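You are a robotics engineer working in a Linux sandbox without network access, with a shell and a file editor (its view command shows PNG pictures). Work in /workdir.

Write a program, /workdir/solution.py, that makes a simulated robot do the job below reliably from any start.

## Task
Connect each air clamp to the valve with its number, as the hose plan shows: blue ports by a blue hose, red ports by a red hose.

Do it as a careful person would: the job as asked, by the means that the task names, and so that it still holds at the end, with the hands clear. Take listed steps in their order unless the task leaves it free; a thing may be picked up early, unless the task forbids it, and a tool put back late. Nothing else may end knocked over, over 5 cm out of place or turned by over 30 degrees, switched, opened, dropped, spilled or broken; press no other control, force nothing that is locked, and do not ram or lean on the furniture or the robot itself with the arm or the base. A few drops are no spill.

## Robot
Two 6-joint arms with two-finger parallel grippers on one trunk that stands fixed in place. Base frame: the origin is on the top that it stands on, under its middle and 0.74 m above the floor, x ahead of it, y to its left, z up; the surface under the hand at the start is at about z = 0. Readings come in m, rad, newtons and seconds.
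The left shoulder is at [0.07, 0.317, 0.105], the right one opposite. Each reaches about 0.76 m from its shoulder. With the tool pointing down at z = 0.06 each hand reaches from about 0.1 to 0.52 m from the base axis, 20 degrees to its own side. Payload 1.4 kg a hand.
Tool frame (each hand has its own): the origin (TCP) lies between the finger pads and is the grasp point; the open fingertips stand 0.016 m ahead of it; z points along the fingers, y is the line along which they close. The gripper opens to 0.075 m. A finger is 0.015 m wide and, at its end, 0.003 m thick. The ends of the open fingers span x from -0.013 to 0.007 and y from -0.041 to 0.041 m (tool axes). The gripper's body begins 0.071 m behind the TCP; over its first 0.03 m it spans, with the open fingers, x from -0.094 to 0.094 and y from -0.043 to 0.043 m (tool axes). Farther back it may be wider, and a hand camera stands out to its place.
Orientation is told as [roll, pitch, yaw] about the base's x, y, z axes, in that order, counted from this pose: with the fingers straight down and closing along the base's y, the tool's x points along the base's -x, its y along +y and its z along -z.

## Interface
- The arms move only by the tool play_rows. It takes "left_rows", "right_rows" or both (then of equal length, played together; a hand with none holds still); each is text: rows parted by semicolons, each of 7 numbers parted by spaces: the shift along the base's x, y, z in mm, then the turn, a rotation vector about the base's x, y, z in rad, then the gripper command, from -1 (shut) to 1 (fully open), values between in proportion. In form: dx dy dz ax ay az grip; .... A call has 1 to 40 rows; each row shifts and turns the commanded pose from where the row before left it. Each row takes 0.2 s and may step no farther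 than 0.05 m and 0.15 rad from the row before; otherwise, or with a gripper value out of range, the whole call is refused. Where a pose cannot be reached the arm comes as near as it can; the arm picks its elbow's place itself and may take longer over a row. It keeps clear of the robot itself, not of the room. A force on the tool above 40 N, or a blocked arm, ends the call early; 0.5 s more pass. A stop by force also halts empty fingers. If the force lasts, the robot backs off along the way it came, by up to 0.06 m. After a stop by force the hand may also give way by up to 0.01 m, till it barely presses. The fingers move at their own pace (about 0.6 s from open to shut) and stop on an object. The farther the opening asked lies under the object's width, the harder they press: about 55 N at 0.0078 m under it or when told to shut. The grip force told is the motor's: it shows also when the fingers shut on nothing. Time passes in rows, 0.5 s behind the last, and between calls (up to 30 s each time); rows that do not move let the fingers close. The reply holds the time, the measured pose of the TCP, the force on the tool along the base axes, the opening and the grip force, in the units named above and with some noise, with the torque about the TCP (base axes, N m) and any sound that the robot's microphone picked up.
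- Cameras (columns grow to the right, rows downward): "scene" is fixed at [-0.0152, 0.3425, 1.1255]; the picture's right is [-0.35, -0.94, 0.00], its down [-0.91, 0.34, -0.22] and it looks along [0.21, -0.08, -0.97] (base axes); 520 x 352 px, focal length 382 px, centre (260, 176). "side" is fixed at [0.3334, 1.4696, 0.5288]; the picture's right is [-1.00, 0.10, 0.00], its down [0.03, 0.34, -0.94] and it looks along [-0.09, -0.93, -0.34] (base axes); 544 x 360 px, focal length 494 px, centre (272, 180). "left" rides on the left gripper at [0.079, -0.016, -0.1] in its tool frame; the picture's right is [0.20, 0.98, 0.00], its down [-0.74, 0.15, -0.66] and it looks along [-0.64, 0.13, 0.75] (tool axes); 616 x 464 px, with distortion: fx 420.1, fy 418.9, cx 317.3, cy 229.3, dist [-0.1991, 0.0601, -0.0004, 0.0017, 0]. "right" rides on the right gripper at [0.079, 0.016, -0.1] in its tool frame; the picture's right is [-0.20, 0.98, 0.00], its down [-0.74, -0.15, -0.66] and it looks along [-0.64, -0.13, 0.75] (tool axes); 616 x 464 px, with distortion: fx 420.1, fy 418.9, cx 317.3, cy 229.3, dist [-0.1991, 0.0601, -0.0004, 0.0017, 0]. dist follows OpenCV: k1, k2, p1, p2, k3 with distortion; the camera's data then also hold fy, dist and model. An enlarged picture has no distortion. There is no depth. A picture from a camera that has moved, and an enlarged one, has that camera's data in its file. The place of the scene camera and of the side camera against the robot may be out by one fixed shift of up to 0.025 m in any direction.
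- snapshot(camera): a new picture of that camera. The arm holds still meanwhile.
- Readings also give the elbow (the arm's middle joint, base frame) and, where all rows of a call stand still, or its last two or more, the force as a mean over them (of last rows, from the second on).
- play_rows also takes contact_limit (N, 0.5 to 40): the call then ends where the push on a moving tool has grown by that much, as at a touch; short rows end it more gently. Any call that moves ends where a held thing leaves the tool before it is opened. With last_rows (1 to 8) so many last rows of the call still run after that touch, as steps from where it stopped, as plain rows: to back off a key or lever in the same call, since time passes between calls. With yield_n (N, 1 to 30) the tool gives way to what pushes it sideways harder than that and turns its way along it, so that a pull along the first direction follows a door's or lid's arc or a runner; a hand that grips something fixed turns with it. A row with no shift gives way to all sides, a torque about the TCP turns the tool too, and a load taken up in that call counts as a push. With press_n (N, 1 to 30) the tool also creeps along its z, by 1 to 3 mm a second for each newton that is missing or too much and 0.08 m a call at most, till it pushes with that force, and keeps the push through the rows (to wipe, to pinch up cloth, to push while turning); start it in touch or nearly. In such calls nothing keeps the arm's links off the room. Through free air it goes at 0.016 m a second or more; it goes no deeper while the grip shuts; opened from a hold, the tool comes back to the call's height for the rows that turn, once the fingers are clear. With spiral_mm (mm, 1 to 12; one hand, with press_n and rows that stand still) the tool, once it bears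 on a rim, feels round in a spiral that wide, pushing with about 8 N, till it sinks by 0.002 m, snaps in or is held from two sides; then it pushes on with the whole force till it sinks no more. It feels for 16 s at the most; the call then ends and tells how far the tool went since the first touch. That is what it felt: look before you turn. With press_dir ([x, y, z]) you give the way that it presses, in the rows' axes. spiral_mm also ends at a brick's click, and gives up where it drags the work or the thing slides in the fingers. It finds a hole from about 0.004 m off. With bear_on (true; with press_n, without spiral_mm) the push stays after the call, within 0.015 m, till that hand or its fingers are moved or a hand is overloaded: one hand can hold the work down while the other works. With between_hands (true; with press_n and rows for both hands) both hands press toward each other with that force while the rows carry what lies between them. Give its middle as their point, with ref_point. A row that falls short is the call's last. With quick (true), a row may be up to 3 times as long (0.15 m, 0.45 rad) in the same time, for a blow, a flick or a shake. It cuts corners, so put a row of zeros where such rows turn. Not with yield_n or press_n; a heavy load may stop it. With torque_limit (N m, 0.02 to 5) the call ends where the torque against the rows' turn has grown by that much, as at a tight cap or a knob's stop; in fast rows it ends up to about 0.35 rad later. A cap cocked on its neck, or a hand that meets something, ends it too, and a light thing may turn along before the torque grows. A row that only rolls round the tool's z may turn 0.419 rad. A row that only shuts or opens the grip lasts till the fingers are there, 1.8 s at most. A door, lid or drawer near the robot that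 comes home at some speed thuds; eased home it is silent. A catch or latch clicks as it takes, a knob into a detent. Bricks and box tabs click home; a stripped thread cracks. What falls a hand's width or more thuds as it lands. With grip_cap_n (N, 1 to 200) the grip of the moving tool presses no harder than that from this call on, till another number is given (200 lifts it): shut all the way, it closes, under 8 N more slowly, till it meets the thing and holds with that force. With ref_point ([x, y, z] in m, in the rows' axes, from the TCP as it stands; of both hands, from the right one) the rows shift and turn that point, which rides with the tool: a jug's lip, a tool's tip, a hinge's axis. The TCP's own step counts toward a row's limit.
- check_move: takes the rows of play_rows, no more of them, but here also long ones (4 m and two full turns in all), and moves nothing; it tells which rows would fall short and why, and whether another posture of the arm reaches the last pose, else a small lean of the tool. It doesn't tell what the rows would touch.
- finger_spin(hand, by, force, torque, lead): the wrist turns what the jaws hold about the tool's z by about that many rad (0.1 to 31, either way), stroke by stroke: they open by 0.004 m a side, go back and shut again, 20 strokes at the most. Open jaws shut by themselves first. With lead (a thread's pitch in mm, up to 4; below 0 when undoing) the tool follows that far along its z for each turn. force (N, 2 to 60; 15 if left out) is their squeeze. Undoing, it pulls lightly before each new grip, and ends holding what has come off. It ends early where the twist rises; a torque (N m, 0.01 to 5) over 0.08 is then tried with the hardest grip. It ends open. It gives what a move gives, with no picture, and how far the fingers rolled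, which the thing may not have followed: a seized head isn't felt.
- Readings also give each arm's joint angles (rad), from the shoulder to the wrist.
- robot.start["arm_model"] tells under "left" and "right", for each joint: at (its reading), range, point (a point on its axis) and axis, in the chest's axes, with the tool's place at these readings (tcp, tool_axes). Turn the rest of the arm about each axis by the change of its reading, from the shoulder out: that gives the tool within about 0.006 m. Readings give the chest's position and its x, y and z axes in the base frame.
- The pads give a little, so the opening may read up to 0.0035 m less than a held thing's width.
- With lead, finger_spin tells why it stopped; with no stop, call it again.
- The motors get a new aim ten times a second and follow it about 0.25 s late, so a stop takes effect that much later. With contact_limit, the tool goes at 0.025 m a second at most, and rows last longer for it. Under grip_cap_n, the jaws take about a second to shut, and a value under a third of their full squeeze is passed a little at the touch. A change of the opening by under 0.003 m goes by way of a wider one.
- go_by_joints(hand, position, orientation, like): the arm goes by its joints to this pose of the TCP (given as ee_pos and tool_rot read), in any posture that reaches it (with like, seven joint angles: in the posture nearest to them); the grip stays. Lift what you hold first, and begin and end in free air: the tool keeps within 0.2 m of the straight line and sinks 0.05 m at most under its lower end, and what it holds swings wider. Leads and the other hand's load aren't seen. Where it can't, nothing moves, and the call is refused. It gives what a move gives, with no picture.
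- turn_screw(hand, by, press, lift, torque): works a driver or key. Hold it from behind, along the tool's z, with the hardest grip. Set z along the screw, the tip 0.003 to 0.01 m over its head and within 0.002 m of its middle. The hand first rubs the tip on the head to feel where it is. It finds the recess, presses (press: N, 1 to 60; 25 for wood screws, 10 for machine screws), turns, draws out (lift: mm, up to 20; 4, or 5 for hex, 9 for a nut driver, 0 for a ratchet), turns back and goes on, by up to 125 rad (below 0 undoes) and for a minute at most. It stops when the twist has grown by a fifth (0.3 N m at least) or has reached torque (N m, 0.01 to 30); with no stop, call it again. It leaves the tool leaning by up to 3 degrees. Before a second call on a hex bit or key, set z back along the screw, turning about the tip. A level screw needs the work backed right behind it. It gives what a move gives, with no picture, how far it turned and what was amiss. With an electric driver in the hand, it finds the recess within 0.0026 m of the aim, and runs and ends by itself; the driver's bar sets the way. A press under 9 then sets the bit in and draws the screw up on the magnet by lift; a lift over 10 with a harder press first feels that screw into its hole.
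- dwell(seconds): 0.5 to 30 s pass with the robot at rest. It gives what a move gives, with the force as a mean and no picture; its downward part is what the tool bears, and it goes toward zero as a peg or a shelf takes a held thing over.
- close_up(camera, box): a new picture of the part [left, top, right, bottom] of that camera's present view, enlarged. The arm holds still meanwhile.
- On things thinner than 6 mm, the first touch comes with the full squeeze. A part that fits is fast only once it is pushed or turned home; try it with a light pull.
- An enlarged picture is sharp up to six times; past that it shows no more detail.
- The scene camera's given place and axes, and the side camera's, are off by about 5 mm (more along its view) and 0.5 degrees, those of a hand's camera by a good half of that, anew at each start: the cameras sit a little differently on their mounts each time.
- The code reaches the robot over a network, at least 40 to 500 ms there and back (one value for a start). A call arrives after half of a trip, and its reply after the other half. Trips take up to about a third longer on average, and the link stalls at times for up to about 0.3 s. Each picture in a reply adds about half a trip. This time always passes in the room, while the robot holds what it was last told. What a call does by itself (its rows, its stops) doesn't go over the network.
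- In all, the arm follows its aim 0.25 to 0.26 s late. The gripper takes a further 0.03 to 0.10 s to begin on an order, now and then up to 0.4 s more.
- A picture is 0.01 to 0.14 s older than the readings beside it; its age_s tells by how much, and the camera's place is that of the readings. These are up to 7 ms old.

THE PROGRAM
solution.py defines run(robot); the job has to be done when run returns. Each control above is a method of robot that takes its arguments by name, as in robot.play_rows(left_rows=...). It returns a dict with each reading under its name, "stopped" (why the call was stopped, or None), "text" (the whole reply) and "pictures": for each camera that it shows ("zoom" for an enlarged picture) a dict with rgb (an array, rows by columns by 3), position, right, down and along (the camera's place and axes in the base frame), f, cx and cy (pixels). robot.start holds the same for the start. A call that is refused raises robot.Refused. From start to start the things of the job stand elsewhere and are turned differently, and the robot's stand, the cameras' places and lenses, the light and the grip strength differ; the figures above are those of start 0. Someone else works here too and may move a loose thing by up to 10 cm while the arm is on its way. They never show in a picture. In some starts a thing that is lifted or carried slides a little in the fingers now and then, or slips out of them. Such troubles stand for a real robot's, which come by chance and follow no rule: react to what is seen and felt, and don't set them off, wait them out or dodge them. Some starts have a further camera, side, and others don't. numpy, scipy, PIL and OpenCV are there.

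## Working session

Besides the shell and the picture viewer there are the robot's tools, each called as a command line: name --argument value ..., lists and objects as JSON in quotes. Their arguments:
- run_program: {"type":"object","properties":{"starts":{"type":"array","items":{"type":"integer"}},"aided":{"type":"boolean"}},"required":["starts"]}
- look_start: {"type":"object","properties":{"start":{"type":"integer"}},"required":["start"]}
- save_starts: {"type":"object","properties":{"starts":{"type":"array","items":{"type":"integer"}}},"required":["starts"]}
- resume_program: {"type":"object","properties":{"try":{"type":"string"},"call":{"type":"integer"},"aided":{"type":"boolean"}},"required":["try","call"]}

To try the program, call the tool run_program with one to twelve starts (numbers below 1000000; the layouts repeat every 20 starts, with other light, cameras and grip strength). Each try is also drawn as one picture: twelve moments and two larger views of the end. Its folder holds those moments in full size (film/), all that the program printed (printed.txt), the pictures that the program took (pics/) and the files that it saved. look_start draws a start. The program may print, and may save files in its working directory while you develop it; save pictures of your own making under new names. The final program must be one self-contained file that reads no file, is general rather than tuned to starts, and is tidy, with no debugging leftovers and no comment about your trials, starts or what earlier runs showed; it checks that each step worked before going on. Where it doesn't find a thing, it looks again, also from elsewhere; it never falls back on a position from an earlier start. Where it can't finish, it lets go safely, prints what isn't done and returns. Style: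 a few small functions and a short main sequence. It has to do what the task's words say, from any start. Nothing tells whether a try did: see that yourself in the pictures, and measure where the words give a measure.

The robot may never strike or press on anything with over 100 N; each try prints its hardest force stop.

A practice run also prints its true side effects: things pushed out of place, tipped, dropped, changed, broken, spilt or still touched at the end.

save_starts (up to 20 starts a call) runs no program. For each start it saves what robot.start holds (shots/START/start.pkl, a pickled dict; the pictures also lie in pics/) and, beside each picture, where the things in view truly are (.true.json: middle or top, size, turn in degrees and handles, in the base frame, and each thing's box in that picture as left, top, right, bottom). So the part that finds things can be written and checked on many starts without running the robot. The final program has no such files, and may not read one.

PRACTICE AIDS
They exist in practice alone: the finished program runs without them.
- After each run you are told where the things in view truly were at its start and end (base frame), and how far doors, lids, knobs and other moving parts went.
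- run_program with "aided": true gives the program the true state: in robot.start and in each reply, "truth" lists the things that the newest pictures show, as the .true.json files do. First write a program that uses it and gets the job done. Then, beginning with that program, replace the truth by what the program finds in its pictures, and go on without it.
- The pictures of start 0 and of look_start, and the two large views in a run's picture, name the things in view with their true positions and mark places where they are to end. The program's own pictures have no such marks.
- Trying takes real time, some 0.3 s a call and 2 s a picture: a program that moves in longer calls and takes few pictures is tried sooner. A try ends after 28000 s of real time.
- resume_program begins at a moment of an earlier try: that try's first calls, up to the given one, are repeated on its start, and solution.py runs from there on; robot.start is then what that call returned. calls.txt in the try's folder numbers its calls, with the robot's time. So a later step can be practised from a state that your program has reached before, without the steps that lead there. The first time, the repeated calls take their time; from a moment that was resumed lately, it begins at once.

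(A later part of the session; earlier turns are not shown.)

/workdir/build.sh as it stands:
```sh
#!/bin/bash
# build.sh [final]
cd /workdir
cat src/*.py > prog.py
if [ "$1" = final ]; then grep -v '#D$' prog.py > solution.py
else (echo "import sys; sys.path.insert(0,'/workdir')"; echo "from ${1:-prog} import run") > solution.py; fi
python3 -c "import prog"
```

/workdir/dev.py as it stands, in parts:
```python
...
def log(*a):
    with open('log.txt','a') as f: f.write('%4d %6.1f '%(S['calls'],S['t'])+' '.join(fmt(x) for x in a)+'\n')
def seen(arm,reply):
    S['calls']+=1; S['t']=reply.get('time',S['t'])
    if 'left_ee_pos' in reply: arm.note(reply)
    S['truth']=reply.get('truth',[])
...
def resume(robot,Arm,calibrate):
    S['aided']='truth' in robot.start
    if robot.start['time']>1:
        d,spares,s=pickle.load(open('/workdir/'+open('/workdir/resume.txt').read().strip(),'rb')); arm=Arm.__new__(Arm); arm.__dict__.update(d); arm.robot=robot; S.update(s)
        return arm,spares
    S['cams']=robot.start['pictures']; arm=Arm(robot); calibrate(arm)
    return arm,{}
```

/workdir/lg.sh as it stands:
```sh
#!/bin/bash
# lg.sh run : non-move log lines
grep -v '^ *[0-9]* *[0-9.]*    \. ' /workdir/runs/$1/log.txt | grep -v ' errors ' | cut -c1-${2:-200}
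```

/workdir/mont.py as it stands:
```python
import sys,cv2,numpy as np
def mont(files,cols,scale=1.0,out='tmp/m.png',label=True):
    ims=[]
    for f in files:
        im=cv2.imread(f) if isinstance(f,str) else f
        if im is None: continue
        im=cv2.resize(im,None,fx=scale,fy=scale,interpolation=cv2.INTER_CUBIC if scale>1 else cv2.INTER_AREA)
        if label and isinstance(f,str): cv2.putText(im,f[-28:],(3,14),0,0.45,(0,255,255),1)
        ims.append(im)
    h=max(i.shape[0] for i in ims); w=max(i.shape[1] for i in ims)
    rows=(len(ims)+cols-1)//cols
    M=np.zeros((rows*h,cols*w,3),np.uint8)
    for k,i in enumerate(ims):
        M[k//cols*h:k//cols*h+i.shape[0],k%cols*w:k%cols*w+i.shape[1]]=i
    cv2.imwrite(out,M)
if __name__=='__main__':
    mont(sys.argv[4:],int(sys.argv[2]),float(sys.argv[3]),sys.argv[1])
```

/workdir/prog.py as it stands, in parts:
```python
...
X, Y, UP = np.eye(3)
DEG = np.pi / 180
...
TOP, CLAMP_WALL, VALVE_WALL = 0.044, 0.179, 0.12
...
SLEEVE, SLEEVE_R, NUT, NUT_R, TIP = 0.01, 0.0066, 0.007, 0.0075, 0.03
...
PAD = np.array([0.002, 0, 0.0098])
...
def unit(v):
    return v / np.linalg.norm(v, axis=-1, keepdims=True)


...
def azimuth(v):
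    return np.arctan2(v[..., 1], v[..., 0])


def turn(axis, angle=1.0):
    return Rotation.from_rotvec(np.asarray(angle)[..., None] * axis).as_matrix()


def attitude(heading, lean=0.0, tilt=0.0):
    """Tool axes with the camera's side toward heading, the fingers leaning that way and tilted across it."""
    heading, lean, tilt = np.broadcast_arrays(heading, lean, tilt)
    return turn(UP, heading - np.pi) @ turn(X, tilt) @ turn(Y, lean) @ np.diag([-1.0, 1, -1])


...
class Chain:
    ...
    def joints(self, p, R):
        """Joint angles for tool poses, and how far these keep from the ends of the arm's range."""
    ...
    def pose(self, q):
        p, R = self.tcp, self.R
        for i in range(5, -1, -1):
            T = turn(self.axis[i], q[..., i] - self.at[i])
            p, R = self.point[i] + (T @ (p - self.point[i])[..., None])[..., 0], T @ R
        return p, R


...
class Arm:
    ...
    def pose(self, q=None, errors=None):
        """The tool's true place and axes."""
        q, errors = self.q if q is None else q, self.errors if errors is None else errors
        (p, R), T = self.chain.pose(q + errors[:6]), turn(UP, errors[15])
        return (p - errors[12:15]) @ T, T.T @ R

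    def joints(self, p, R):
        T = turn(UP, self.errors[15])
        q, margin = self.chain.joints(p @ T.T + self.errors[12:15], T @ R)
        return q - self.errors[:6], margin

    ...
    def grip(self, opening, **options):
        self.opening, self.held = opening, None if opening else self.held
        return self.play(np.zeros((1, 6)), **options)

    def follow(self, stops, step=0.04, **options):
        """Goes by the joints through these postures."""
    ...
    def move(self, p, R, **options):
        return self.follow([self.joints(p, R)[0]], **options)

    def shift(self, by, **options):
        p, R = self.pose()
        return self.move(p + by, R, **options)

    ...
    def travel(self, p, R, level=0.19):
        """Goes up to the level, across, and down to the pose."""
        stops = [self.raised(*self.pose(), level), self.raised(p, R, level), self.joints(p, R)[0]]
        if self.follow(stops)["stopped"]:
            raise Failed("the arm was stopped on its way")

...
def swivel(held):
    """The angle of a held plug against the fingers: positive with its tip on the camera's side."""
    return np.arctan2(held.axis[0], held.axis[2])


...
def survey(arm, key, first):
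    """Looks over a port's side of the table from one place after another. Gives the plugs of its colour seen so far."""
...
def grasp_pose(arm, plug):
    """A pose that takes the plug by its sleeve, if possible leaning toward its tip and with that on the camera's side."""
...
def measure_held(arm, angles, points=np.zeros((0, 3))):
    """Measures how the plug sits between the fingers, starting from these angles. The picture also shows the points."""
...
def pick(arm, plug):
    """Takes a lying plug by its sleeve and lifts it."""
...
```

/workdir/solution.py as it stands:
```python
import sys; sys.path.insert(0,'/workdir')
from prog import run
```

```bash
cd /workdir && ./lg.sh 019_start0 130 | head -60
```

```text
  12   28.3 gain [1.04 1.   1.  ] [40.9 39.9 36.9]
  12   28.3 ===== ('clamp', 1, 'red')
  14   33.9 survey b(68,243,8)-86 b(30,245,8)-91 r(-22,253,8)-104 r(-62,262,8)-106 r(157,294,8)-97 r(118,304,8)-85
  16   41.7 lying [-24.4 248.3   8.2] [-0.19 -0.98 -0.02] 0.84 TRUE [0.333, 0.493, 0.007] yaw 169.0 tilt 90 | true-mine [-2.55 -1.
  18   45.8 touch [ 0.16 -0.26  1.96] 18.81
  21   48.6 held [ 2.9  0.1 11. ] phi 73.60 out 0.35 support 0.75 TRUE [0.333, 0.492, 0.044] yaw 169.0 tilt 90 | true-mine [-3.37 
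  29   60.6 pivot [-0.03 -1.79 -0.23]
  32   63.3 held [ 1.57 -0.36  9.95] phi 15.36 out -0.51 support 0.51 TRUE [0.366, 0.466, 0.092] yaw 125.0 tilt 12 | true-mine [-5
  34   68.3 held [ 1.7 -0.6 10.6] phi 11.22 out 0.74 support 0.49 TRUE [0.369, 0.412, 0.077] yaw 35.0 tilt 5 | true-mine [ 0.01 -2
  34   68.3 ring ('clamp', 1, 'red') h180 [-1.45  1.76  0.32] 0.85
  36   70.7 above [ 0.88 -0.35  4.32]
  37   75.5 pressed [-2.03  0.31 -5.89] False ['the left tool went since the first touch: [-0.0021, 0.0013, -0.0081]']
  37   75.5 MISSED -6.00
  40   78.0 held [ 5.19 -1.28  6.3 ] phi 5.13 out 1.68 support 0.42 TRUE [0.374, 0.41, 0.078] yaw 35.0 tilt 8 | true-mine [ 3.37 -
  40   78.0 ring ('clamp', 1, 'red') h180 [-1.87  1.55 -0.5 ] 0.90
  44   82.2 above [-0.2   0.55  5.32]
  45   85.0 pressed [-2.52  0.61  0.61] False ['the left tool went since the first touch: [-0.0024, -0.0001, -0.0061]']
  45   85.0 MISSED 2.40
  48   87.7 held [ 3.8  -0.93  8.13] phi 8.93 out 1.62 support 0.45 TRUE [0.372, 0.41, 0.079] yaw 36.0 tilt 15 | true-mine [ 1.64 
  48   87.7 ring ('clamp', 1, 'red') h180 [-1.95  1.44 -0.34] 0.89
  49   89.3 above [-0.25 -0.49  5.  ]
  50   92.0 pressed [-2.91  1.36 -2.23] False ['the left tool went since the first touch: [-0.0023, 0.0012, -0.0071]']
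  50   92.0 MISSED -1.65
  53   94.6 held [ 4.51 -1.16  7.16] phi 6.39 out 1.47 support 0.41 TRUE [0.374, 0.409, 0.078] yaw 35.0 tilt 11 | true-mine [ 2.75
  53   94.6 ring ('clamp', 1, 'red') h180 [-1.79  1.58 -0.67] 0.87
  57   98.7 above [-0.57 -0.04  4.82]
  58  115.5 pressed [-2.02 -0.76 -0.39] False ['the left tool went since the first touch: [-0.0006, -0.0021, -0.0028]']
  58  115.5 MISSED 0.88
  61  118.1 held [ 4.07 -0.95  7.76] phi 8.36 out 1.80 support 0.48 TRUE [0.374, 0.406, 0.078] yaw 36.0 tilt 13 | true-mine [ 2.41
  61  118.1 ring ('clamp', 1, 'red') h180 [-2.34  2.89 -0.5 ] 0.86
  65  122.4 above [-0.65 -0.97  3.36]
  66  139.7 pressed [-2.55  1.92 -1.76] False ['the left tool went since the first touch: [-0.0009, 0.0016, -0.0029]']
  66  139.7 MISSED -1.04
  67  140.9 FAILED ('clamp', 1, 'red') the plug did not click in
  73  148.8 laid [-20.  240.    7.5] [ 0.41 -0.44 -0.8 ]
  75  150.7 ===== ('clamp', 1, 'red')
  77  154.2 survey b(67,243,8)-97 b(30,245,8)-89 r(-62,241,8)171 r(-23,266,8)-131 r(156,294,8)-90 r(118,304,8)-85
  79  159.1 lying [-64.2 239.9   6.8] [-0.99  0.16  0.02] 0.87 TRUE [0.289, 0.488, 0.007] yaw -99.0 tilt 90 | true-mine [-1.53 -5.
  81  162.9 touch [-1.13  0.69  0.65] 16.94
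  84  165.8 held [2.64 0.39 9.57] phi 84.87 out 1.56 support 0.72 TRUE [0.289, 0.49, 0.045] yaw -100.0 tilt 89 | true-mine [-1.16 
  88  174.8 laid [-60.  240.    7.5] [ 0.48 -0.88 -0.  ]
  90  176.4 lying [-60.3 238.1  12. ] [ 0.49 -0.85 -0.19] 0.76 TRUE [0.301, 0.483, 0.009] yaw 31.0 tilt 76 | true-mine [-3.02 -1.8
  92  180.6 touch [ 0.98 -0.74 -4.27] 17.07
  95  183.4 held [0.21 0.29 8.68] phi 63.50 out 0.48 support 0.69 TRUE [0.301, 0.483, 0.047] yaw 32.0 tilt 78 | true-mine [-2.85 -
  99  191.2 FAILED ('clamp', 1, 'red') the plug slipped out of the fingers
 103  193.9 ===== ('clamp', 1, 'red')
 105  197.1 survey b(-186,158,8)-93 b(-226,164,8)-96 b(69,244,8)-87 b(31,246,8)-92 r(1,215,8)-74
 107  200.1 survey b(-186,158,8)-93 b(-226,164,8)-96 b(69,244,8)-87 b(31,246,8)-92 r(1,215,8)-74 r(158,293,8)-84 r(119,303,8)-86
 109  203.4 survey b(-186,158,8)-93 b(-226,164,8)-96 b(69,244,8)-87 b(31,246,8)-92 r(1,215,8)-74 r(158,293,8)-84 r(119,303,8)-86
 111  207.3 survey b(-186,158,8)-93 b(-226,164,8)-96 b(69,244,8)-87 b(31,246,8)-92 r(1,215,8)-74 r(158,293,8)-84 r(119,303,8)-86 r
 113  212.0 lying [ -0.6 208.9  10.4] [ 0.25 -0.94  0.22] 0.61 TRUE [0.358, 0.453, 0.012] yaw 28.0 tilt 105 | true-mine [-4.18 -2.
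 115  215.7 touch [ 0.53 -0.08 -0.18] 17.94
 118  218.4 held [ 2.5  0.1 10.2] phi 74.58 out -1.92 support 0.57 TRUE [0.359, 0.453, 0.05] yaw 27.0 tilt 105 | true-mine [-4.27 
 125  229.3 pivot [-0.64 -0.64  0.36]
 128  231.5 held [-0.19 -0.78  7.9 ] phi 23.34 out 0.43 support 0.48 TRUE [0.365, 0.468, 0.094] yaw -29.0 tilt 18 | true-mine [-5.
 130  236.8 held [-0.13 -0.56  7.71] phi 23.39 out -0.65 support 0.55 TRUE [0.371, 0.408, 0.078] yaw -119.0 tilt 3 | true-mine [ 1
 130  236.8 ring ('clamp', 1, 'red') h180 [-1.34  1.9   0.44] 0.90
 131  238.3 above [0.13 0.29 4.11]
 132  255.6 pressed [ 3.45 -2.18  2.57] False ['the left tool went since the first touch: [0.0025, -0.0013, -0.0001]']
 132  255.6 MISSED 6.00
```

```bash
cd /workdir && ./lg.sh 019_start8 130 | head -50; echo; ./lg.sh 019_start15 130 | head -50
```

```text
  12   27.2 gain [0.93 1.   1.03] [33.8 29.8 26.5]
  12   27.2 ===== ('clamp', 1, 'red')
  14   36.1 survey b(41,252,8)-90 b(81,252,8)-86 r(216,281,8)-96 r(177,285,8)-94 r(-6,297,8)-79
  16   39.0 survey b(41,252,8)-90 b(81,252,8)-86 r(216,281,8)-96 r(177,285,8)-94 r(-6,297,8)-79 b(-127,249,8)-121 b(-161,271,8)-11
  18   43.4 lying [-60.5 273.4   8. ] [ 0.14 -0.99 -0.07] 0.87 TRUE [0.3, 0.516, 0.007] yaw -174.0 tilt 89 | true-mine [ 4.95 -4. 
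  20   46.9 touch [ 0.93 -0.14  1.43] 18.24
  23   49.6 held [ 2.9 -0.3 11.3] phi 73.41 out 0.26 support 0.75 TRUE [0.302, 0.516, 0.044] yaw -174.0 tilt 89 | true-mine [ 5.55
  28   58.2 pivot [ 0.05 -0.1   0.21]
  31   60.7 held [ 2.5 -0.  11.2] phi 70.82 out -0.29 support 0.74 TRUE [0.367, 0.458, 0.102] yaw 152.0 tilt 64 | true-mine [ 2.17
  35   67.8 FAILED ('clamp', 1, 'red') the plug slipped out of the fingers
  39   70.2 ===== ('clamp', 1, 'red')
  41   73.2 survey b(81,253,8)-88 r(6,223,8)-77 r(216,282,8)-95 r(176,286,8)-95
  43   76.2 survey b(81,253,8)-88 r(6,223,8)-77 r(216,282,8)-95 r(176,286,8)-95 b(40,254,8)-88
  45   79.8 survey b(81,253,8)-88 r(6,223,8)-77 r(216,282,8)-95 r(176,286,8)-95 b(40,254,8)-88
  47   83.7 survey b(81,253,8)-88 r(6,223,8)-77 r(216,282,8)-95 r(176,286,8)-95 b(40,254,8)-88 r(28,228,8)-73
  49   87.5 lying [  4.4 217.8  10. ] [ 0.1  -0.98  0.15] 0.81 TRUE [0.364, 0.46, 0.012] yaw -160.0 tilt 98 | true-mine [ 3.83 -4.
  51   91.5 touch [-3.55 -2.41  1.37] 19.05
  54   94.1 held [ 1.53 -0.47  9.73] phi 73.94 out -0.18 support 0.65 TRUE [0.362, 0.46, 0.049] yaw -157.0 tilt 99 | true-mine [ 4
  62  106.7 pivot [-1.2  -1.15  0.78]
  65  109.2 held [-1.1  -0.89  7.81] phi 15.20 out -0.47 support 0.46 TRUE [0.366, 0.471, 0.094] yaw 119.0 tilt 7 | true-mine [ 1.
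  67  114.5 held [-0.22 -0.95  8.9 ] phi 6.93 out 2.07 support 0.52 TRUE [0.371, 0.409, 0.076] yaw 30.0 tilt 1 | true-mine [ 6.15 
  67  114.5 ring ('clamp', 1, 'red') h180 [-2.08  2.1  -0.4 ] 0.87
  69  116.8 above [0.82 0.07 4.02]
  70  132.2 pressed [-2.6  1.3 -9.5] True ['the left tool went since the first touch: [-0.0055, -0.0004, -0.0128]']
  73  135.5 ===== ('valve', 1, 'red')
  75  140.2 survey b(-128,245,8)-104 b(80,253,8)-88 r(39,214,8)120 r(216,282,8)-96 r(176,286,8)-94
  77  148.3 lying [ 35.8 213.1   9.2] [-0.47  0.87 -0.14] 0.82 TRUE [0.393, 0.462, 0.009] yaw 29.0 tilt 78 | true-mine [  5.2 -10.
  79  151.9 touch [-0.33 -0.85 -3.79] 14.40
  82  154.5 held [0.88 0.84 8.98] phi 125.94 out -1.32 support 0.34 TRUE [0.392, 0.466, 0.047] yaw 33.0 tilt 81 | true-mine [ 2.11
  86  164.4 laid [ 40.  240.    7.5] [ 0.52 -0.85  0.1 ]
  88  167.0 FAILED ('valve', 1, 'red') the plug is not where it was
  92  169.5 ===== ('valve', 1, 'red')
  94  171.4 survey r(216,283,8)-95 r(176,287,8)-95
  96  174.2 survey r(216,283,8)-95 r(176,287,8)-95 b(47,258,8)-88 r(-1,272,8)-175
  98  181.0 lying [ -3.8 267.3   9.2] [-1.   -0.03 -0.03] 0.80 TRUE [0.351, 0.514, 0.008] yaw 94.0 tilt 86 | true-mine [ 6.63 -6.5
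 100  184.6 touch [ 1.47  1.03 -1.22] 17.04
 103  187.6 held [ 3.69 -0.07  9.9 ] phi 75.40 out -0.21 support 0.56 TRUE [0.351, 0.513, 0.045] yaw 95.0 tilt 87 | true-mine [ 6.
 108  196.5 pivot [0.41 0.37 0.49]
 111  198.5 held [3.7  0.   9.81] phi 79.78 out 0.31 support 0.40 TRUE [0.457, 0.4, 0.102] yaw -167.0 tilt 67 | true-mine [ 1.88 -
 116  207.2 pivot [-0.67  0.13 -0.09]
 119  209.8 held [ 3.9  -0.07  9.64] phi 75.89 out 0.47 support 0.41 TRUE [0.459, 0.394, 0.103] yaw -167.0 tilt 67 | true-mine [ 1
 125  219.4 pivot [ 0.05 -0.6  -0.42]
 128  221.9 held [ 4.08 -0.1   9.42] phi 76.21 out 0.41 support 0.43 TRUE [0.459, 0.39, 0.104] yaw -166.0 tilt 66 | true-mine [ 1.
 128  221.9 FAILED ('valve', 1, 'red') its plug did not turn upright
 134  230.3 laid [  0.  240.    7.5] [ 0.49 -0.87  0.02]
 136  232.1 ===== ('valve', 1, 'red')
 138  234.1 survey r(-2,233,8)-125 r(217,280,8)-96 r(177,284,8)-96
 140  239.0 lying [ -6.1 230.2   8.2] [-0.6  -0.8  -0.06] 0.71 TRUE [0.351, 0.474, 0.008] yaw 144.0 tilt 90 | true-mine [ 5.93 -4.
 142  242.4 touch [-0.9  -0.75 -0.55] 16.49
 145  245.3 held [ 1.55 -0.11  9.57] phi 75.32 out 0.15 support 0.61 TRUE [0.35, 0.474, 0.045] yaw 143.0 tilt 90 | true-mine [ 5.5

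  12   28.7 gain [0.99 1.   1.  ] [30.8 28.7 26.3]
  12   28.7 ===== ('clamp', 1, 'red')
  14   34.5 survey b(30,252,8)-79 b(70,258,8)-81 r(-49,275,8)-91 r(-10,276,8)-87 r(138,279,8)-64 r(174,295,8)-66
  16   42.8 lying [-11.  271.5   8.3] [ 0.03 -1.   -0.02] 0.86 TRUE [0.347, 0.517, 0.007] yaw -179.0 tilt 90 | true-mine [-0.45  5
  18   47.2 touch [ 0.61 -0.64  3.02] 19.97
  21   50.1 held [ 2.  -0.1 10.5] phi 73.39 out -0.31 support 0.71 TRUE [0.348, 0.519, 0.044] yaw -178.0 tilt 90 | true-mine [-0.9
  29   62.1 pivot [-1.25 -1.36  0.68]
  32   64.9 held [ 0.27 -0.43  9.25] phi 22.32 out 0.53 support 0.53 TRUE [0.366, 0.47, 0.093] yaw 127.0 tilt 14 | true-mine [-1.6
  34   70.2 held [ 0.8 -0.6 10.1] phi 12.88 out 0.38 support 0.57 TRUE [0.37, 0.409, 0.082] yaw 36.0 tilt 1 | true-mine [ 3.7   4.
  34   70.2 ring ('clamp', 1, 'red') h180 [-1.38  0.35 -0.81] 0.89
  36   73.1 above [-0.3   0.32  3.57]
  37   90.7 pressed [-1.51  0.47 -6.9 ] False ['the left tool went since the first touch: [0.0003, 0.0016, -0.0045]']
  37   90.7 MISSED -6.00
  40   93.5 held [ 4.18 -0.98  5.03] phi 1.44 out 2.13 support 0.43 TRUE [0.379, 0.413, 0.076] yaw 36.0 tilt 7 | true-mine [ 6.32 
  40   93.5 ring ('clamp', 1, 'red') h180 [-1.65  0.58 -0.45] 0.90
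  44   98.3 above [-1.13  0.56  2.29]
  45  115.3 pressed [ 0.2  -2.61  1.87] False ['the left tool went since the first touch: [0.001, -0.0019, -0.0011]']
  45  115.3 MISSED 4.34
  48  118.1 held [ 1.57 -0.49  8.66] phi 12.59 out -0.07 support 0.47 TRUE [0.37, 0.407, 0.078] yaw 39.0 tilt 18 | true-mine [ 4.7
  48  118.1 ring ('clamp', 1, 'red') h180 [-2.33  1.7  -0.07] 0.74
  50  121.3 above [ 0.21 -0.68  3.94]
  51  138.7 pressed [ 0.13 -1.89  2.69] False ['the left tool went since the first touch: [-0.0013, -0.0016, -0.0002]']
  51  138.7 MISSED 4.65
  54  141.5 held [-1.1 -0.2 12.5] phi 17.34 out 0.88 support 0.58 TRUE [0.369, 0.409, 0.081] yaw 38.0 tilt 7 | true-mine [ 1.79  2
  54  141.5 ring ('clamp', 1, 'red') h180 [-1.94  1.27 -0.39] 0.85
  56  144.3 above [-0.06  0.7   4.05]
  57  148.5 pressed [ -1.1  -0.7 -13.3] True ['the left tool went since the first touch: [-0.001, -0.0001, -0.0088]']
  60  152.0 ===== ('valve', 1, 'red')
  62  156.9 survey b(30,251,8)-78 r(-62,240,8)170 r(138,283,8)-65 r(174,300,8)-66
  64  164.1 lying [-63.2 236.9   6.5] [-0.98  0.17  0.03] 0.86 TRUE [0.29, 0.487, 0.007] yaw -99.0 tilt 90 | true-mine [1.59 1.72 
  66  168.3 touch [-1.57  0.07  0.41] 16.78
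  69  171.5 held [ 1.39 -0.08  8.61] phi 95.32 out -0.07 support 0.69 TRUE [0.29, 0.487, 0.047] yaw -100.0 tilt 90 | true-mine [ 1
  73  181.0 laid [-60.  240.    7.5] [ 0.5  -0.87  0.01]
  75  183.2 lying [-58.5 234.    8.6] [-0.75 -0.66  0.02] 0.80 TRUE [0.294, 0.482, 0.007] yaw -49.0 tilt 90 | true-mine [-0.56  5.
  77  189.6 touch [-0.11 -1.95  2.84] 19.85
  80  192.6 held [ 2.8 -0.  10.9] phi 71.83 out -0.15 support 0.72 TRUE [0.294, 0.481, 0.044] yaw -48.0 tilt 90 | true-mine [ 1.41
  85  203.2 FAILED ('valve', 1, 'red') the plug slipped out of the fingers
  89  206.4 ===== ('valve', 1, 'red')
  91  209.2 survey b(70,261,8)-78 r(49,190,8)-114 r(138,282,8)-65 r(175,298,8)-65
  93  214.3 FAILED ('valve', 1, 'red') the plug is not where it was
  97  217.9 ===== ('valve', 1, 'red')
  99  221.4 survey b(70,261,8)-79 r(49,190,8)-113 r(138,282,8)-65 r(175,299,8)-65
 101  226.4 FAILED ('valve', 1, 'red') the plug is not where it was
 105  230.0 ===== ('valve', 1, 'red')
 107  233.6 survey b(70,261,8)-78 r(49,190,8)-113 r(138,282,8)-65 r(174,299,8)-65
 109  238.9 FAILED ('valve', 1, 'red') the plug is not where it was
 113  242.5 ===== ('valve', 1, 'red')
 115  246.1 survey b(70,261,8)-76 r(49,190,8)-113 r(138,282,8)-65 r(174,299,8)-64
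 117  251.3 lying [ 47.9 186.4  21.7] [-0.4  -0.91  0.05] 0.60 TRUE [0.403, 0.433, 0.019] yaw -25.0 tilt 90 | true-mine [ 0.27  6.
 119  255.8 touch [ 0.08 -0.9  -0.94] 29.83
```

```bash
cd /workdir && python3 mont.py tmp/m.png 3 0.9 runs/019_start15/dbg/003[24]_fit.jpg runs/019_start15/dbg/0054_fit.jpg runs/019_start0/dbg/003[24]_fit.jpg runs/019_start8/dbg/0067_fit.jpg; grep -E '^ *(2[2-9]|3[0-5]) ' runs/019_start8/log.txt | cut -c1-170; grep -E '^ *(9[6-9]) ' runs/019_start0/log.txt | cut -c1-170;  grep -E '^ *(8[1-5]) ' runs/019_start15/log.txt | cut -c1-170
```

```text
  22   49.6    . 3 p [-60.3 279.5  55.3] h278 b16 F [0.1, 0.7, -1.1] w14.3 g21   
  23   49.6 held [ 2.9 -0.3 11.3] phi 73.41 out 0.26 support 0.75 TRUE [0.302, 0.516, 0.044] yaw -174.0 tilt 89 | true-mine [ 5.55 -4.3  -4.59] mine -172/89
  24   53.0    . 9 p [  8.8 211.9  64.7] h270 b-23 F [0.5, 0.9, 0.9] w14.3 g24   
  25   54.0    . 2 p [  9.7 204.3  62.1] h270 b-23 F [1.9, 1.4, -0.2] w14.3 g23   
  26   55.3    . 1 p [  9.5 205.   62.2] h270 b-24 F [1.3, 1.1, -0.1] w14.6 g8 {'grip_cap_n': 4}  
  27   57.4    . 7 p [  9.6 187.8  75.2] h270 b-8 F [-2.1, -0.8, -1.0] w14.7 g6   
  28   58.2    . 1 p [  9.7 186.8  74.5] h270 b-8 F [-1.5, -1.2, -0.3] w14.7 g6   
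  28   58.2 pivot [ 0.05 -0.1   0.21]
  29   59.5    . 1 p [  9.8 186.4  74.5] h270 b-8 F [0.3, 1.3, 0.1] w13.7 g60 {'grip_cap_n': 200}  
  30   60.7    . 3 p [  9.7 216.6 114.5] h270 b-8 F [-1.9, -1.5, -0.2] w13.7 g60   
  31   60.7 held [ 2.5 -0.  11.2] phi 70.82 out -0.29 support 0.74 TRUE [0.367, 0.458, 0.102] yaw 152.0 tilt 64 | true-mine [ 2.17 -5.59 -1.48] mine -179/63
  32   63.7    . 5 p [  9.1 213.5  63.6] h269 b-20 F [0.0, 0.9, 0.5] w13.7 g60   
  33   64.7    . 2 p [ 10.9 205.   62.1] h270 b-21 F [0.3, 1.9, 0.2] w13.7 g60   
  34   65.5    . 1 p [ 10.9 205.   62.2] h270 b-21 F [1.5, 1.7, -0.4] w14.7 g7 {'grip_cap_n': 4}  
  35   67.8    . 12 p [  9.  194.   70.3] h270 b-14 F [1.0, -0.1, -1.1] w0.0 g38  stopped in row 9 (left hand): the held thing left the tool; the commanded pose is now th
  35   67.8 FAILED ('clamp', 1, 'red') the plug slipped out of the fingers
  96  186.6    . 10 p [ 11.  212.1  64.8] h271 b-20 F [0.5, 1.7, 1.3] w14.1 g21   
  97  187.8    . 3 p [ 10.7 203.2  61.2] h270 b-21 F [1.1, 3.3, 0.3] w14.1 g21   
  98  189.2    . 1 p [ 11.  203.2  61.5] h270 b-21 F [-1.5, 0.0, 0.0] w14.6 g7 {'grip_cap_n': 4}  
  99  191.2    . 8 p [  8.7 190.1  67.4] h270 b-14 F [0.4, 0.4, 1.0] w0.0 g19  stopped in row 7 (left hand): the held thing left the tool; the commanded pose is now the m
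  99  191.2 FAILED ('clamp', 1, 'red') the plug slipped out of the fingers
  81  196.4    . 12 p [ 97.8 155.9  67. ] h269 b-21 F [2.0, -0.4, 0.3] w14.3 g24   
  82  197.8    . 3 p [102.3 143.6  62.7] h270 b-22 F [1.3, 0.2, 0.4] w14.3 g24   
  83  199.3    . 1 p [102.1 144.7  62.6] h270 b-22 F [0.2, 0.0, 0.0] w14.9 g9 {'grip_cap_n': 4}  
  84  201.4    . 7 p [100.7 138.2  72.5] h270 b-11 F [-1.7, 2.5, 0.0] w15.0 g7   
  85  203.2    . 2 p [ 99.7 119.8  72.5] h270 b-6 F [-1.9, -1.1, -1.8] w0.0 g28  stopped in row 2 (left hand): the held thing left the tool; the commanded pose is now the
  85  203.2 FAILED ('valve', 1, 'red') the plug slipped out of the fingers
```

View /workdir/tmp/m.png

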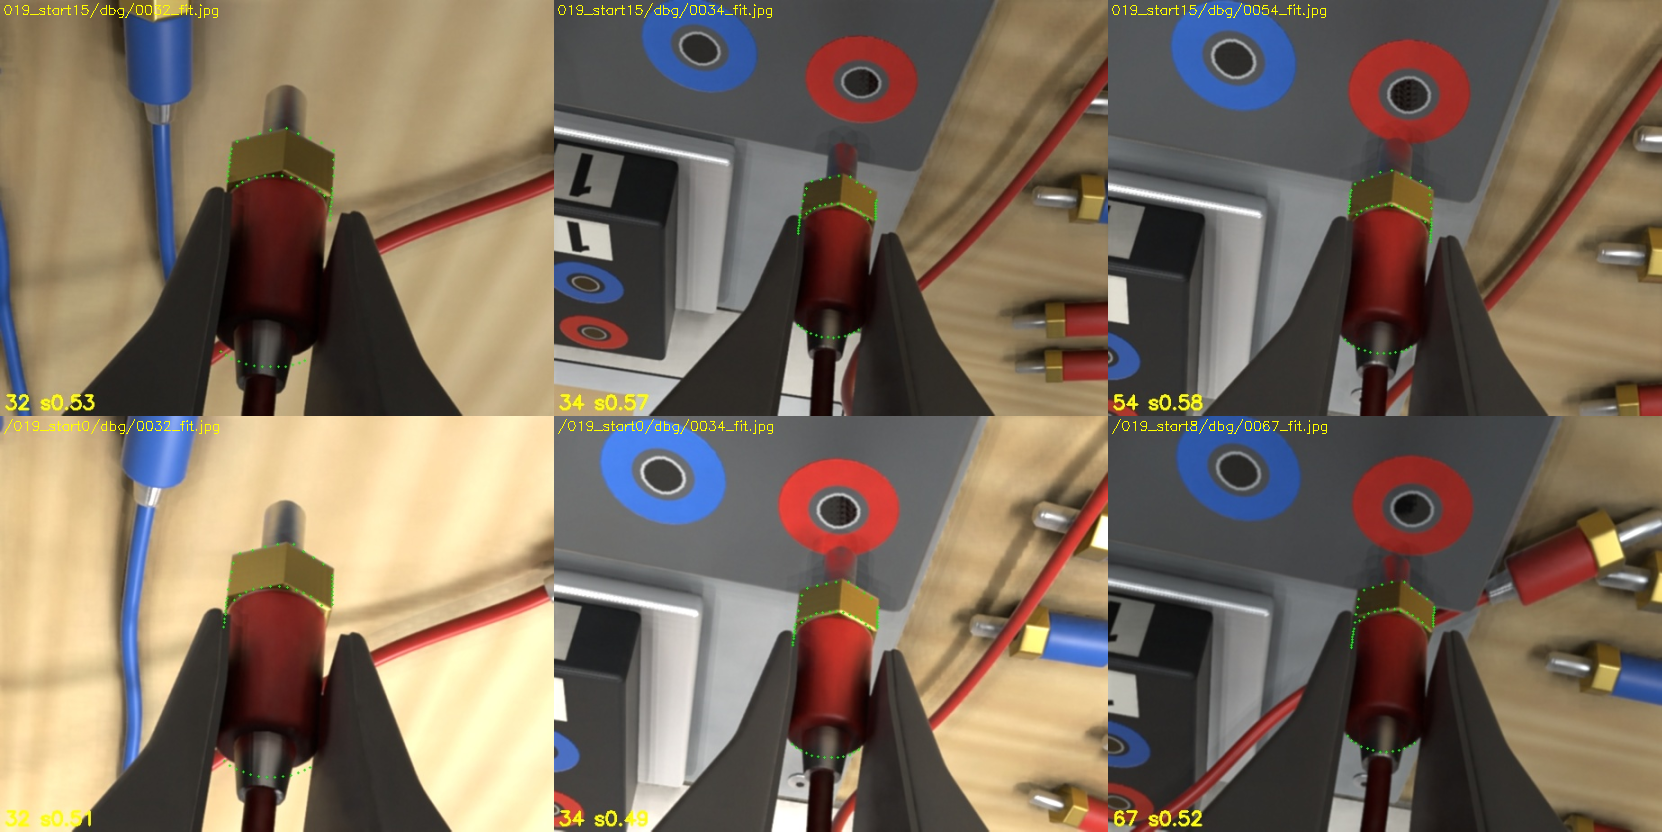

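```bash
cd /workdir && cat > st1.py <<'E'
from prog import *
import prog
def rel(arm,off=None):
    r=arm.robot.snapshot(camera='left'); dev.seen(arm,r); p,R=arm.pose(); e=arm.errors; K=turn(UP,e[15])
    T=[t for t in r['truth'] if 'plug' in t['name']]; w=K@(p+R@PAD)+e[12:15]
    if not T: return None,None,None
    t=min(T,key=lambda t:np.linalg.norm(t['centre']-w)); h=unit(R[:,0]*[1,1,0]); tl=t['tilt']*DEG
    a=np.sin(tl)*h-np.cos(tl)*UP; c=K.T@(t['centre']-e[12:15])-0.0065*a
    if off is None: off=p+R@arm.held.centre-c
    c=c+off; al=a@R
    return off,np.r_[((c-p)@R)[[0,2]]*1000,np.degrees(np.arctan2(al[0],al[2]))],(c+TIP*a)*1000
def pivot(arm,var):
    mode,cap,b0,b1,inward=var
    held,out=arm.held,Y; wall=0.01*X+CLAMP_WALL*out; N=7
    angles=np.linspace(swivel(held),22*DEG,N); R=attitude(azimuth(-out),np.linspace(b0,b1,N)*DEG)
    z=0.014 if mode=='corner' else 0.026
    L=np.linspace(TIP,TIP-inward,N)[:,None]
    p=wall+0.0025*out+z*UP-(R@(held.centre+L*(turn(Y,angles)@UP))[...,None])[...,0]
    arm.travel(p[0]+0.012*out+0.006*UP,R[0],level=0.1)
    off,s,tip=rel(arm); dev.log('PIV',var,'start',s,tip)
    arm.move(p[0]-0.002*out+0.005*UP,R[0],step=0.006)
    if mode=='corner': arm.shift(-0.006*UP,step=0.004)
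    arm.grip(0,grip_cap_n=cap)
    for i in range(N):
        if i: 
            # plain increments, as in one call
            q0,q1=arm.joints(p[i-1],R[i-1])[0],arm.joints(p[i],R[i])[0]
            r=arm.follow([arm.q+q1-q0],step=0.003)
        _,s,tip=rel(arm,off); dev.log('   PIV',i,s,'tip',tip[1:],'lag',((arm.pose()[0]-p[i])*1000)[1:],'w%.1f'%(arm.width*1000))
    arm.grip(0,grip_cap_n=200)
    arm.move(p[-1]+0.03*out+0.04*UP,R[-1],step=0.02)
    _,s,tip=rel(arm,off); dev.log('   PIV end',s)
    measure_held(arm,np.arange(0,swivel(held)+0.2,0.35))
def flat(arm):
    R=attitude(285*DEG,20*DEG); p=np.array([-0.04,0.25,NUT_R])-R@PAD
    arm.travel(p+0.03*UP,R,level=0.08); arm.grip(0,grip_cap_n=3); arm.move(p,R,step=0.01); arm.grip(0.03); arm.shift(0.04*UP)
V=[('corner',4,-22,0,0.003),('wall',2,-22,0,0),('corner',2,-22,0,0.003),('wall',4,-22,0,0),('corner',2,-15,10,0.005),('wall',1,-15,10,0)]
def run(robot):
    arm,spares=dev.resume(robot,Arm,calibrate); k=int(abs(robot.start['left_ee_pos'][0])*1e4)
    for i in range(5):
        try:
            plugs=next(ps for ps in survey(arm,('clamp',1,'red'),np.array([0,0.25,0])) if ps)
            plugs=[p for p in arm.loose if p.centre[2]<0.009 and p.centre[1]>0.215 and grasp_pose(arm,p) and 0.9<np.arctan2(*(p.axis@grasp_pose(arm,p)[1])[[0,2]])<1.33]
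            pick(arm,min(plugs,key=lambda p:abs(p.centre[0]+0.04)))
            pivot(arm,V[(k+i)%len(V)]); flat(arm)
        except (Failed,ValueError,TypeError) as e:
            dev.log('PIV FAILED',e); arm.grip(0.03); arm.shift(0.04*UP)
E
./build.sh st1
```

```text
(no output)
```

run_program --starts '[0,3,8,15]' --aided true

```text
start 0: the program ran to its end; ended at 231 s after 190 calls; force stops 0; side effects: none; picture: runs/020_start0/film.png
truly, at the start (base frame, m): blue clamp hose middle [0.164, 0.512, 0.003]; blue hose plug middle [0.128, 0.403, 0.007], turned 172.0 degrees; blue hose plug middle [0.168, 0.398, 0.007], turned 172.0 degrees; red clamp hose middle [0.336, 0.607, 0.003]; red hose plug middle [0.293, 0.501, 0.007], turned 165.0 degrees; red hose plug middle [0.333, 0.493, 0.007], turned 169.0 degrees; blue clamp hose middle [0.402, 0.596, 0.003]; blue hose plug middle [0.386, 0.484, 0.007], turned 178.0 degrees; blue hose plug middle [0.424, 0.482, 0.007], turned -177.0 degrees; red clamp hose middle [0.52, 0.646, 0.003]; red hose plug middle [0.472, 0.542, 0.007], turned 165.0 degrees; red hose plug middle [0.511, 0.532, 0.007], turned 165.0 degrees; blue clamp hose middle [0.209, -0.124, 0.003]; blue hose plug middle [0.162, -0.021, 0.007], turned 16.0 degrees; blue hose plug middle [0.2, -0.008, 0.007], turned 15.0 degrees; red clamp hose middle [0.294, -0.137, 0.003]
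truly, at the end (base frame, m): blue clamp hose middle [0.164, 0.512, 0.003]; blue hose plug middle [0.128, 0.403, 0.007], turned 172.0 degrees; blue hose plug middle [0.168, 0.398, 0.007], turned 172.0 degrees; red clamp hose middle [0.306, 0.608, 0.003]; red hose plug middle [0.27, 0.499, 0.007], turned 167.0 degrees; red hose plug middle [0.321, 0.492, 0.007], turned -176.0 degrees; blue clamp hose middle [0.402, 0.596, 0.003]; blue hose plug middle [0.386, 0.484, 0.007], turned 178.0 degrees; blue hose plug middle [0.424, 0.482, 0.007], turned -177.0 degrees; red clamp hose middle [0.52, 0.646, 0.003]; red hose plug middle [0.472, 0.542, 0.007], turned 165.0 degrees; red hose plug middle [0.511, 0.532, 0.007], turned 165.0 degrees; blue clamp hose middle [0.209, -0.124, 0.003]; blue hose plug middle [0.162, -0.021, 0.007], turned 16.0 degrees; blue hose plug middle [0.2, -0.008, 0.007], turned 15.0 degrees; red clamp hose middle [0.294, -0.137, 0.003]

start 3: the program ran to its end; ended at 246 s after 196 calls; force stops 0; side effects: none; picture: runs/020_start3/film.png
truly, at the start (base frame, m): blue clamp hose middle [0.116, 0.59, 0.003]; blue hose plug middle [0.161, 0.484, 0.007], turned -147.0 degrees; blue hose plug middle [0.195, 0.506, 0.007], turned -147.0 degrees; red clamp hose middle [0.298, 0.653, 0.003]; red hose plug middle [0.272, 0.541, 0.007], turned 177.0 degrees; red hose plug middle [0.312, 0.539, 0.007], turned 177.0 degrees; blue clamp hose middle [0.385, 0.615, 0.003]; blue hose plug middle [0.394, 0.5, 0.007], turned -165.0 degrees; blue hose plug middle [0.433, 0.511, 0.007], turned -165.0 degrees; red clamp hose middle [0.55, 0.615, 0.003]; red hose plug middle [0.531, 0.502, 0.007], turned -179.0 degrees; red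 hose plug middle [0.571, 0.502, 0.007], turned -179.0 degrees; blue clamp hose middle [0.199, -0.129, 0.003]; blue hose plug middle [0.165, -0.02, 0.007], turned 7.0 degrees; blue hose plug middle [0.205, -0.015, 0.007], turned 7.0 degrees; red clamp hose middle [0.307, -0.141, 0.003]
truly, at the end (base frame, m): blue clamp hose middle [0.116, 0.59, 0.003]; blue hose plug middle [0.161, 0.484, 0.007], turned -147.0 degrees; blue hose plug middle [0.195, 0.506, 0.007], turned -147.0 degrees; red clamp hose middle [0.306, 0.607, 0.003]; red hose plug middle [0.238, 0.51, 0.007], turned 149.0 degrees; red hose plug middle [0.317, 0.489, 0.007], turned -179.0 degrees; blue clamp hose middle [0.385, 0.615, 0.003]; blue hose plug middle [0.394, 0.5, 0.007], turned -165.0 degrees; blue hose plug middle [0.433, 0.511, 0.007], turned -165.0 degrees; red clamp hose middle [0.55, 0.615, 0.003]; red hose plug middle [0.531, 0.502, 0.007], turned -179.0 degrees; red hose plug middle [0.571, 0.502, 0.007], turned -179.0 degrees; blue clamp hose middle [0.199, -0.129, 0.003]; blue hose plug middle [0.165, -0.02, 0.007], turned 7.0 degrees; blue hose plug middle [0.205, -0.015, 0.007], turned 7.0 degrees; red clamp hose middle [0.307, -0.141, 0.003]

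start 8: the program ran to its end; ended at 195 s after 162 calls; force stops 0; side effects: none; picture: runs/020_start8/film.png
truly, at the start (base frame, m): blue clamp hose middle [0.273, 0.594, 0.003]; blue hose plug middle [0.195, 0.509, 0.007], turned 149.0 degrees; blue hose plug middle [0.229, 0.488, 0.007], turned 147.0 degrees; red clamp hose middle [0.304, 0.635, 0.005]; red hose plug middle [0.3, 0.516, 0.007], turned -174.0 degrees; red hose plug middle [0.352, 0.534, 0.007], turned -170.0 degrees; blue clamp hose middle [0.418, 0.603, 0.003]; blue hose plug middle [0.398, 0.49, 0.007], turned 180.0 degrees; blue hose plug middle [0.438, 0.49, 0.007], turned 180.0 degrees; red clamp hose middle [0.566, 0.632, 0.003]; red hose plug middle [0.533, 0.522, 0.007], turned 174.0 degrees; red hose plug middle [0.573, 0.517, 0.007], turned 174.0 degrees; blue clamp hose middle [0.202, -0.119, 0.003]; blue hose plug middle [0.177, -0.007, 0.007], turned 3.0 degrees; blue hose plug middle [0.217, -0.006, 0.007], turned 3.0 degrees; red clamp hose middle [0.32, -0.1, 0.003]
truly, at the end (base frame, m): blue clamp hose middle [0.27, 0.596, 0.003]; blue hose plug middle [0.195, 0.509, 0.007], turned 149.0 degrees; blue hose plug middle [0.229, 0.488, 0.007], turned 147.0 degrees; red clamp hose middle [0.333, 0.59, 0.003]; red hose plug middle [0.289, 0.481, 0.007], turned 163.0 degrees; red hose plug middle [0.318, 0.482, 0.007], turned 165.0 degrees; blue clamp hose middle [0.418, 0.603, 0.003]; blue hose plug middle [0.398, 0.49, 0.007], turned 180.0 degrees; blue hose plug middle [0.438, 0.49, 0.007], turned 180.0 degrees; red clamp hose middle [0.566, 0.632, 0.003]; red hose plug middle [0.533, 0.522, 0.007], turned 174.0 degrees; red hose plug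 middle [0.573, 0.517, 0.007], turned 174.0 degrees; blue clamp hose middle [0.202, -0.119, 0.003]; blue hose plug middle [0.177, -0.007, 0.007], turned 3.0 degrees; blue hose plug middle [0.217, -0.006, 0.007], turned 3.0 degrees; red clamp hose middle [0.32, -0.1, 0.003]

start 15: the program ran to its end; ended at 258 s after 192 calls; force stops 0; side effects: none; picture: runs/020_start15/film.png
truly, at the start (base frame, m): blue clamp hose middle [0.247, 0.643, 0.003]; blue hose plug middle [0.196, 0.541, 0.007], turned 164.0 degrees; blue hose plug middle [0.235, 0.529, 0.007], turned 164.0 degrees; red clamp hose middle [0.324, 0.629, 0.003]; red hose plug middle [0.307, 0.516, 0.007], turned -179.0 degrees; red hose plug middle [0.347, 0.517, 0.007], turned -179.0 degrees; blue clamp hose middle [0.39, 0.609, 0.003]; blue hose plug middle [0.388, 0.494, 0.007], turned -171.0 degrees; blue hose plug middle [0.427, 0.501, 0.007], turned -171.0 degrees; red clamp hose middle [0.469, 0.634, 0.003]; red hose plug middle [0.497, 0.523, 0.007], turned -156.0 degrees; red hose plug middle [0.533, 0.539, 0.007], turned -156.0 degrees; blue clamp hose middle [0.191, -0.051, 0.003]; blue hose plug middle [0.123, 0.041, 0.007], turned 26.0 degrees; blue hose plug middle [0.159, 0.059, 0.007], turned 26.0 degrees; red clamp hose middle [0.402, -0.139, 0.004]
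truly, at the end (base frame, m): blue clamp hose middle [0.247, 0.643, 0.003]; blue hose plug middle [0.196, 0.541, 0.007], turned 164.0 degrees; blue hose plug middle [0.235, 0.529, 0.007], turned 164.0 degrees; red clamp hose middle [0.302, 0.604, 0.003]; red hose plug middle [0.284, 0.494, 0.007], turned 178.0 degrees; red hose plug middle [0.32, 0.488, 0.007], turned -177.0 degrees; blue clamp hose middle [0.36, 0.596, 0.006]; blue hose plug middle [0.318, 0.485, 0.02], turned 177.0 degrees; blue hose plug middle [0.437, 0.493, 0.007], turned -149.0 degrees; red clamp hose middle [0.469, 0.634, 0.003]; red hose plug middle [0.497, 0.523, 0.007], turned -156.0 degrees; red hose plug middle [0.533, 0.539, 0.007], turned -156.0 degrees; blue clamp hose middle [0.191, -0.051, 0.003]; blue hose plug middle [0.123, 0.041, 0.007], turned 26.0 degrees; blue hose plug middle [0.159, 0.059, 0.007], turned 26.0 degrees; red clamp hose middle [0.402, -0.139, 0.004]
```

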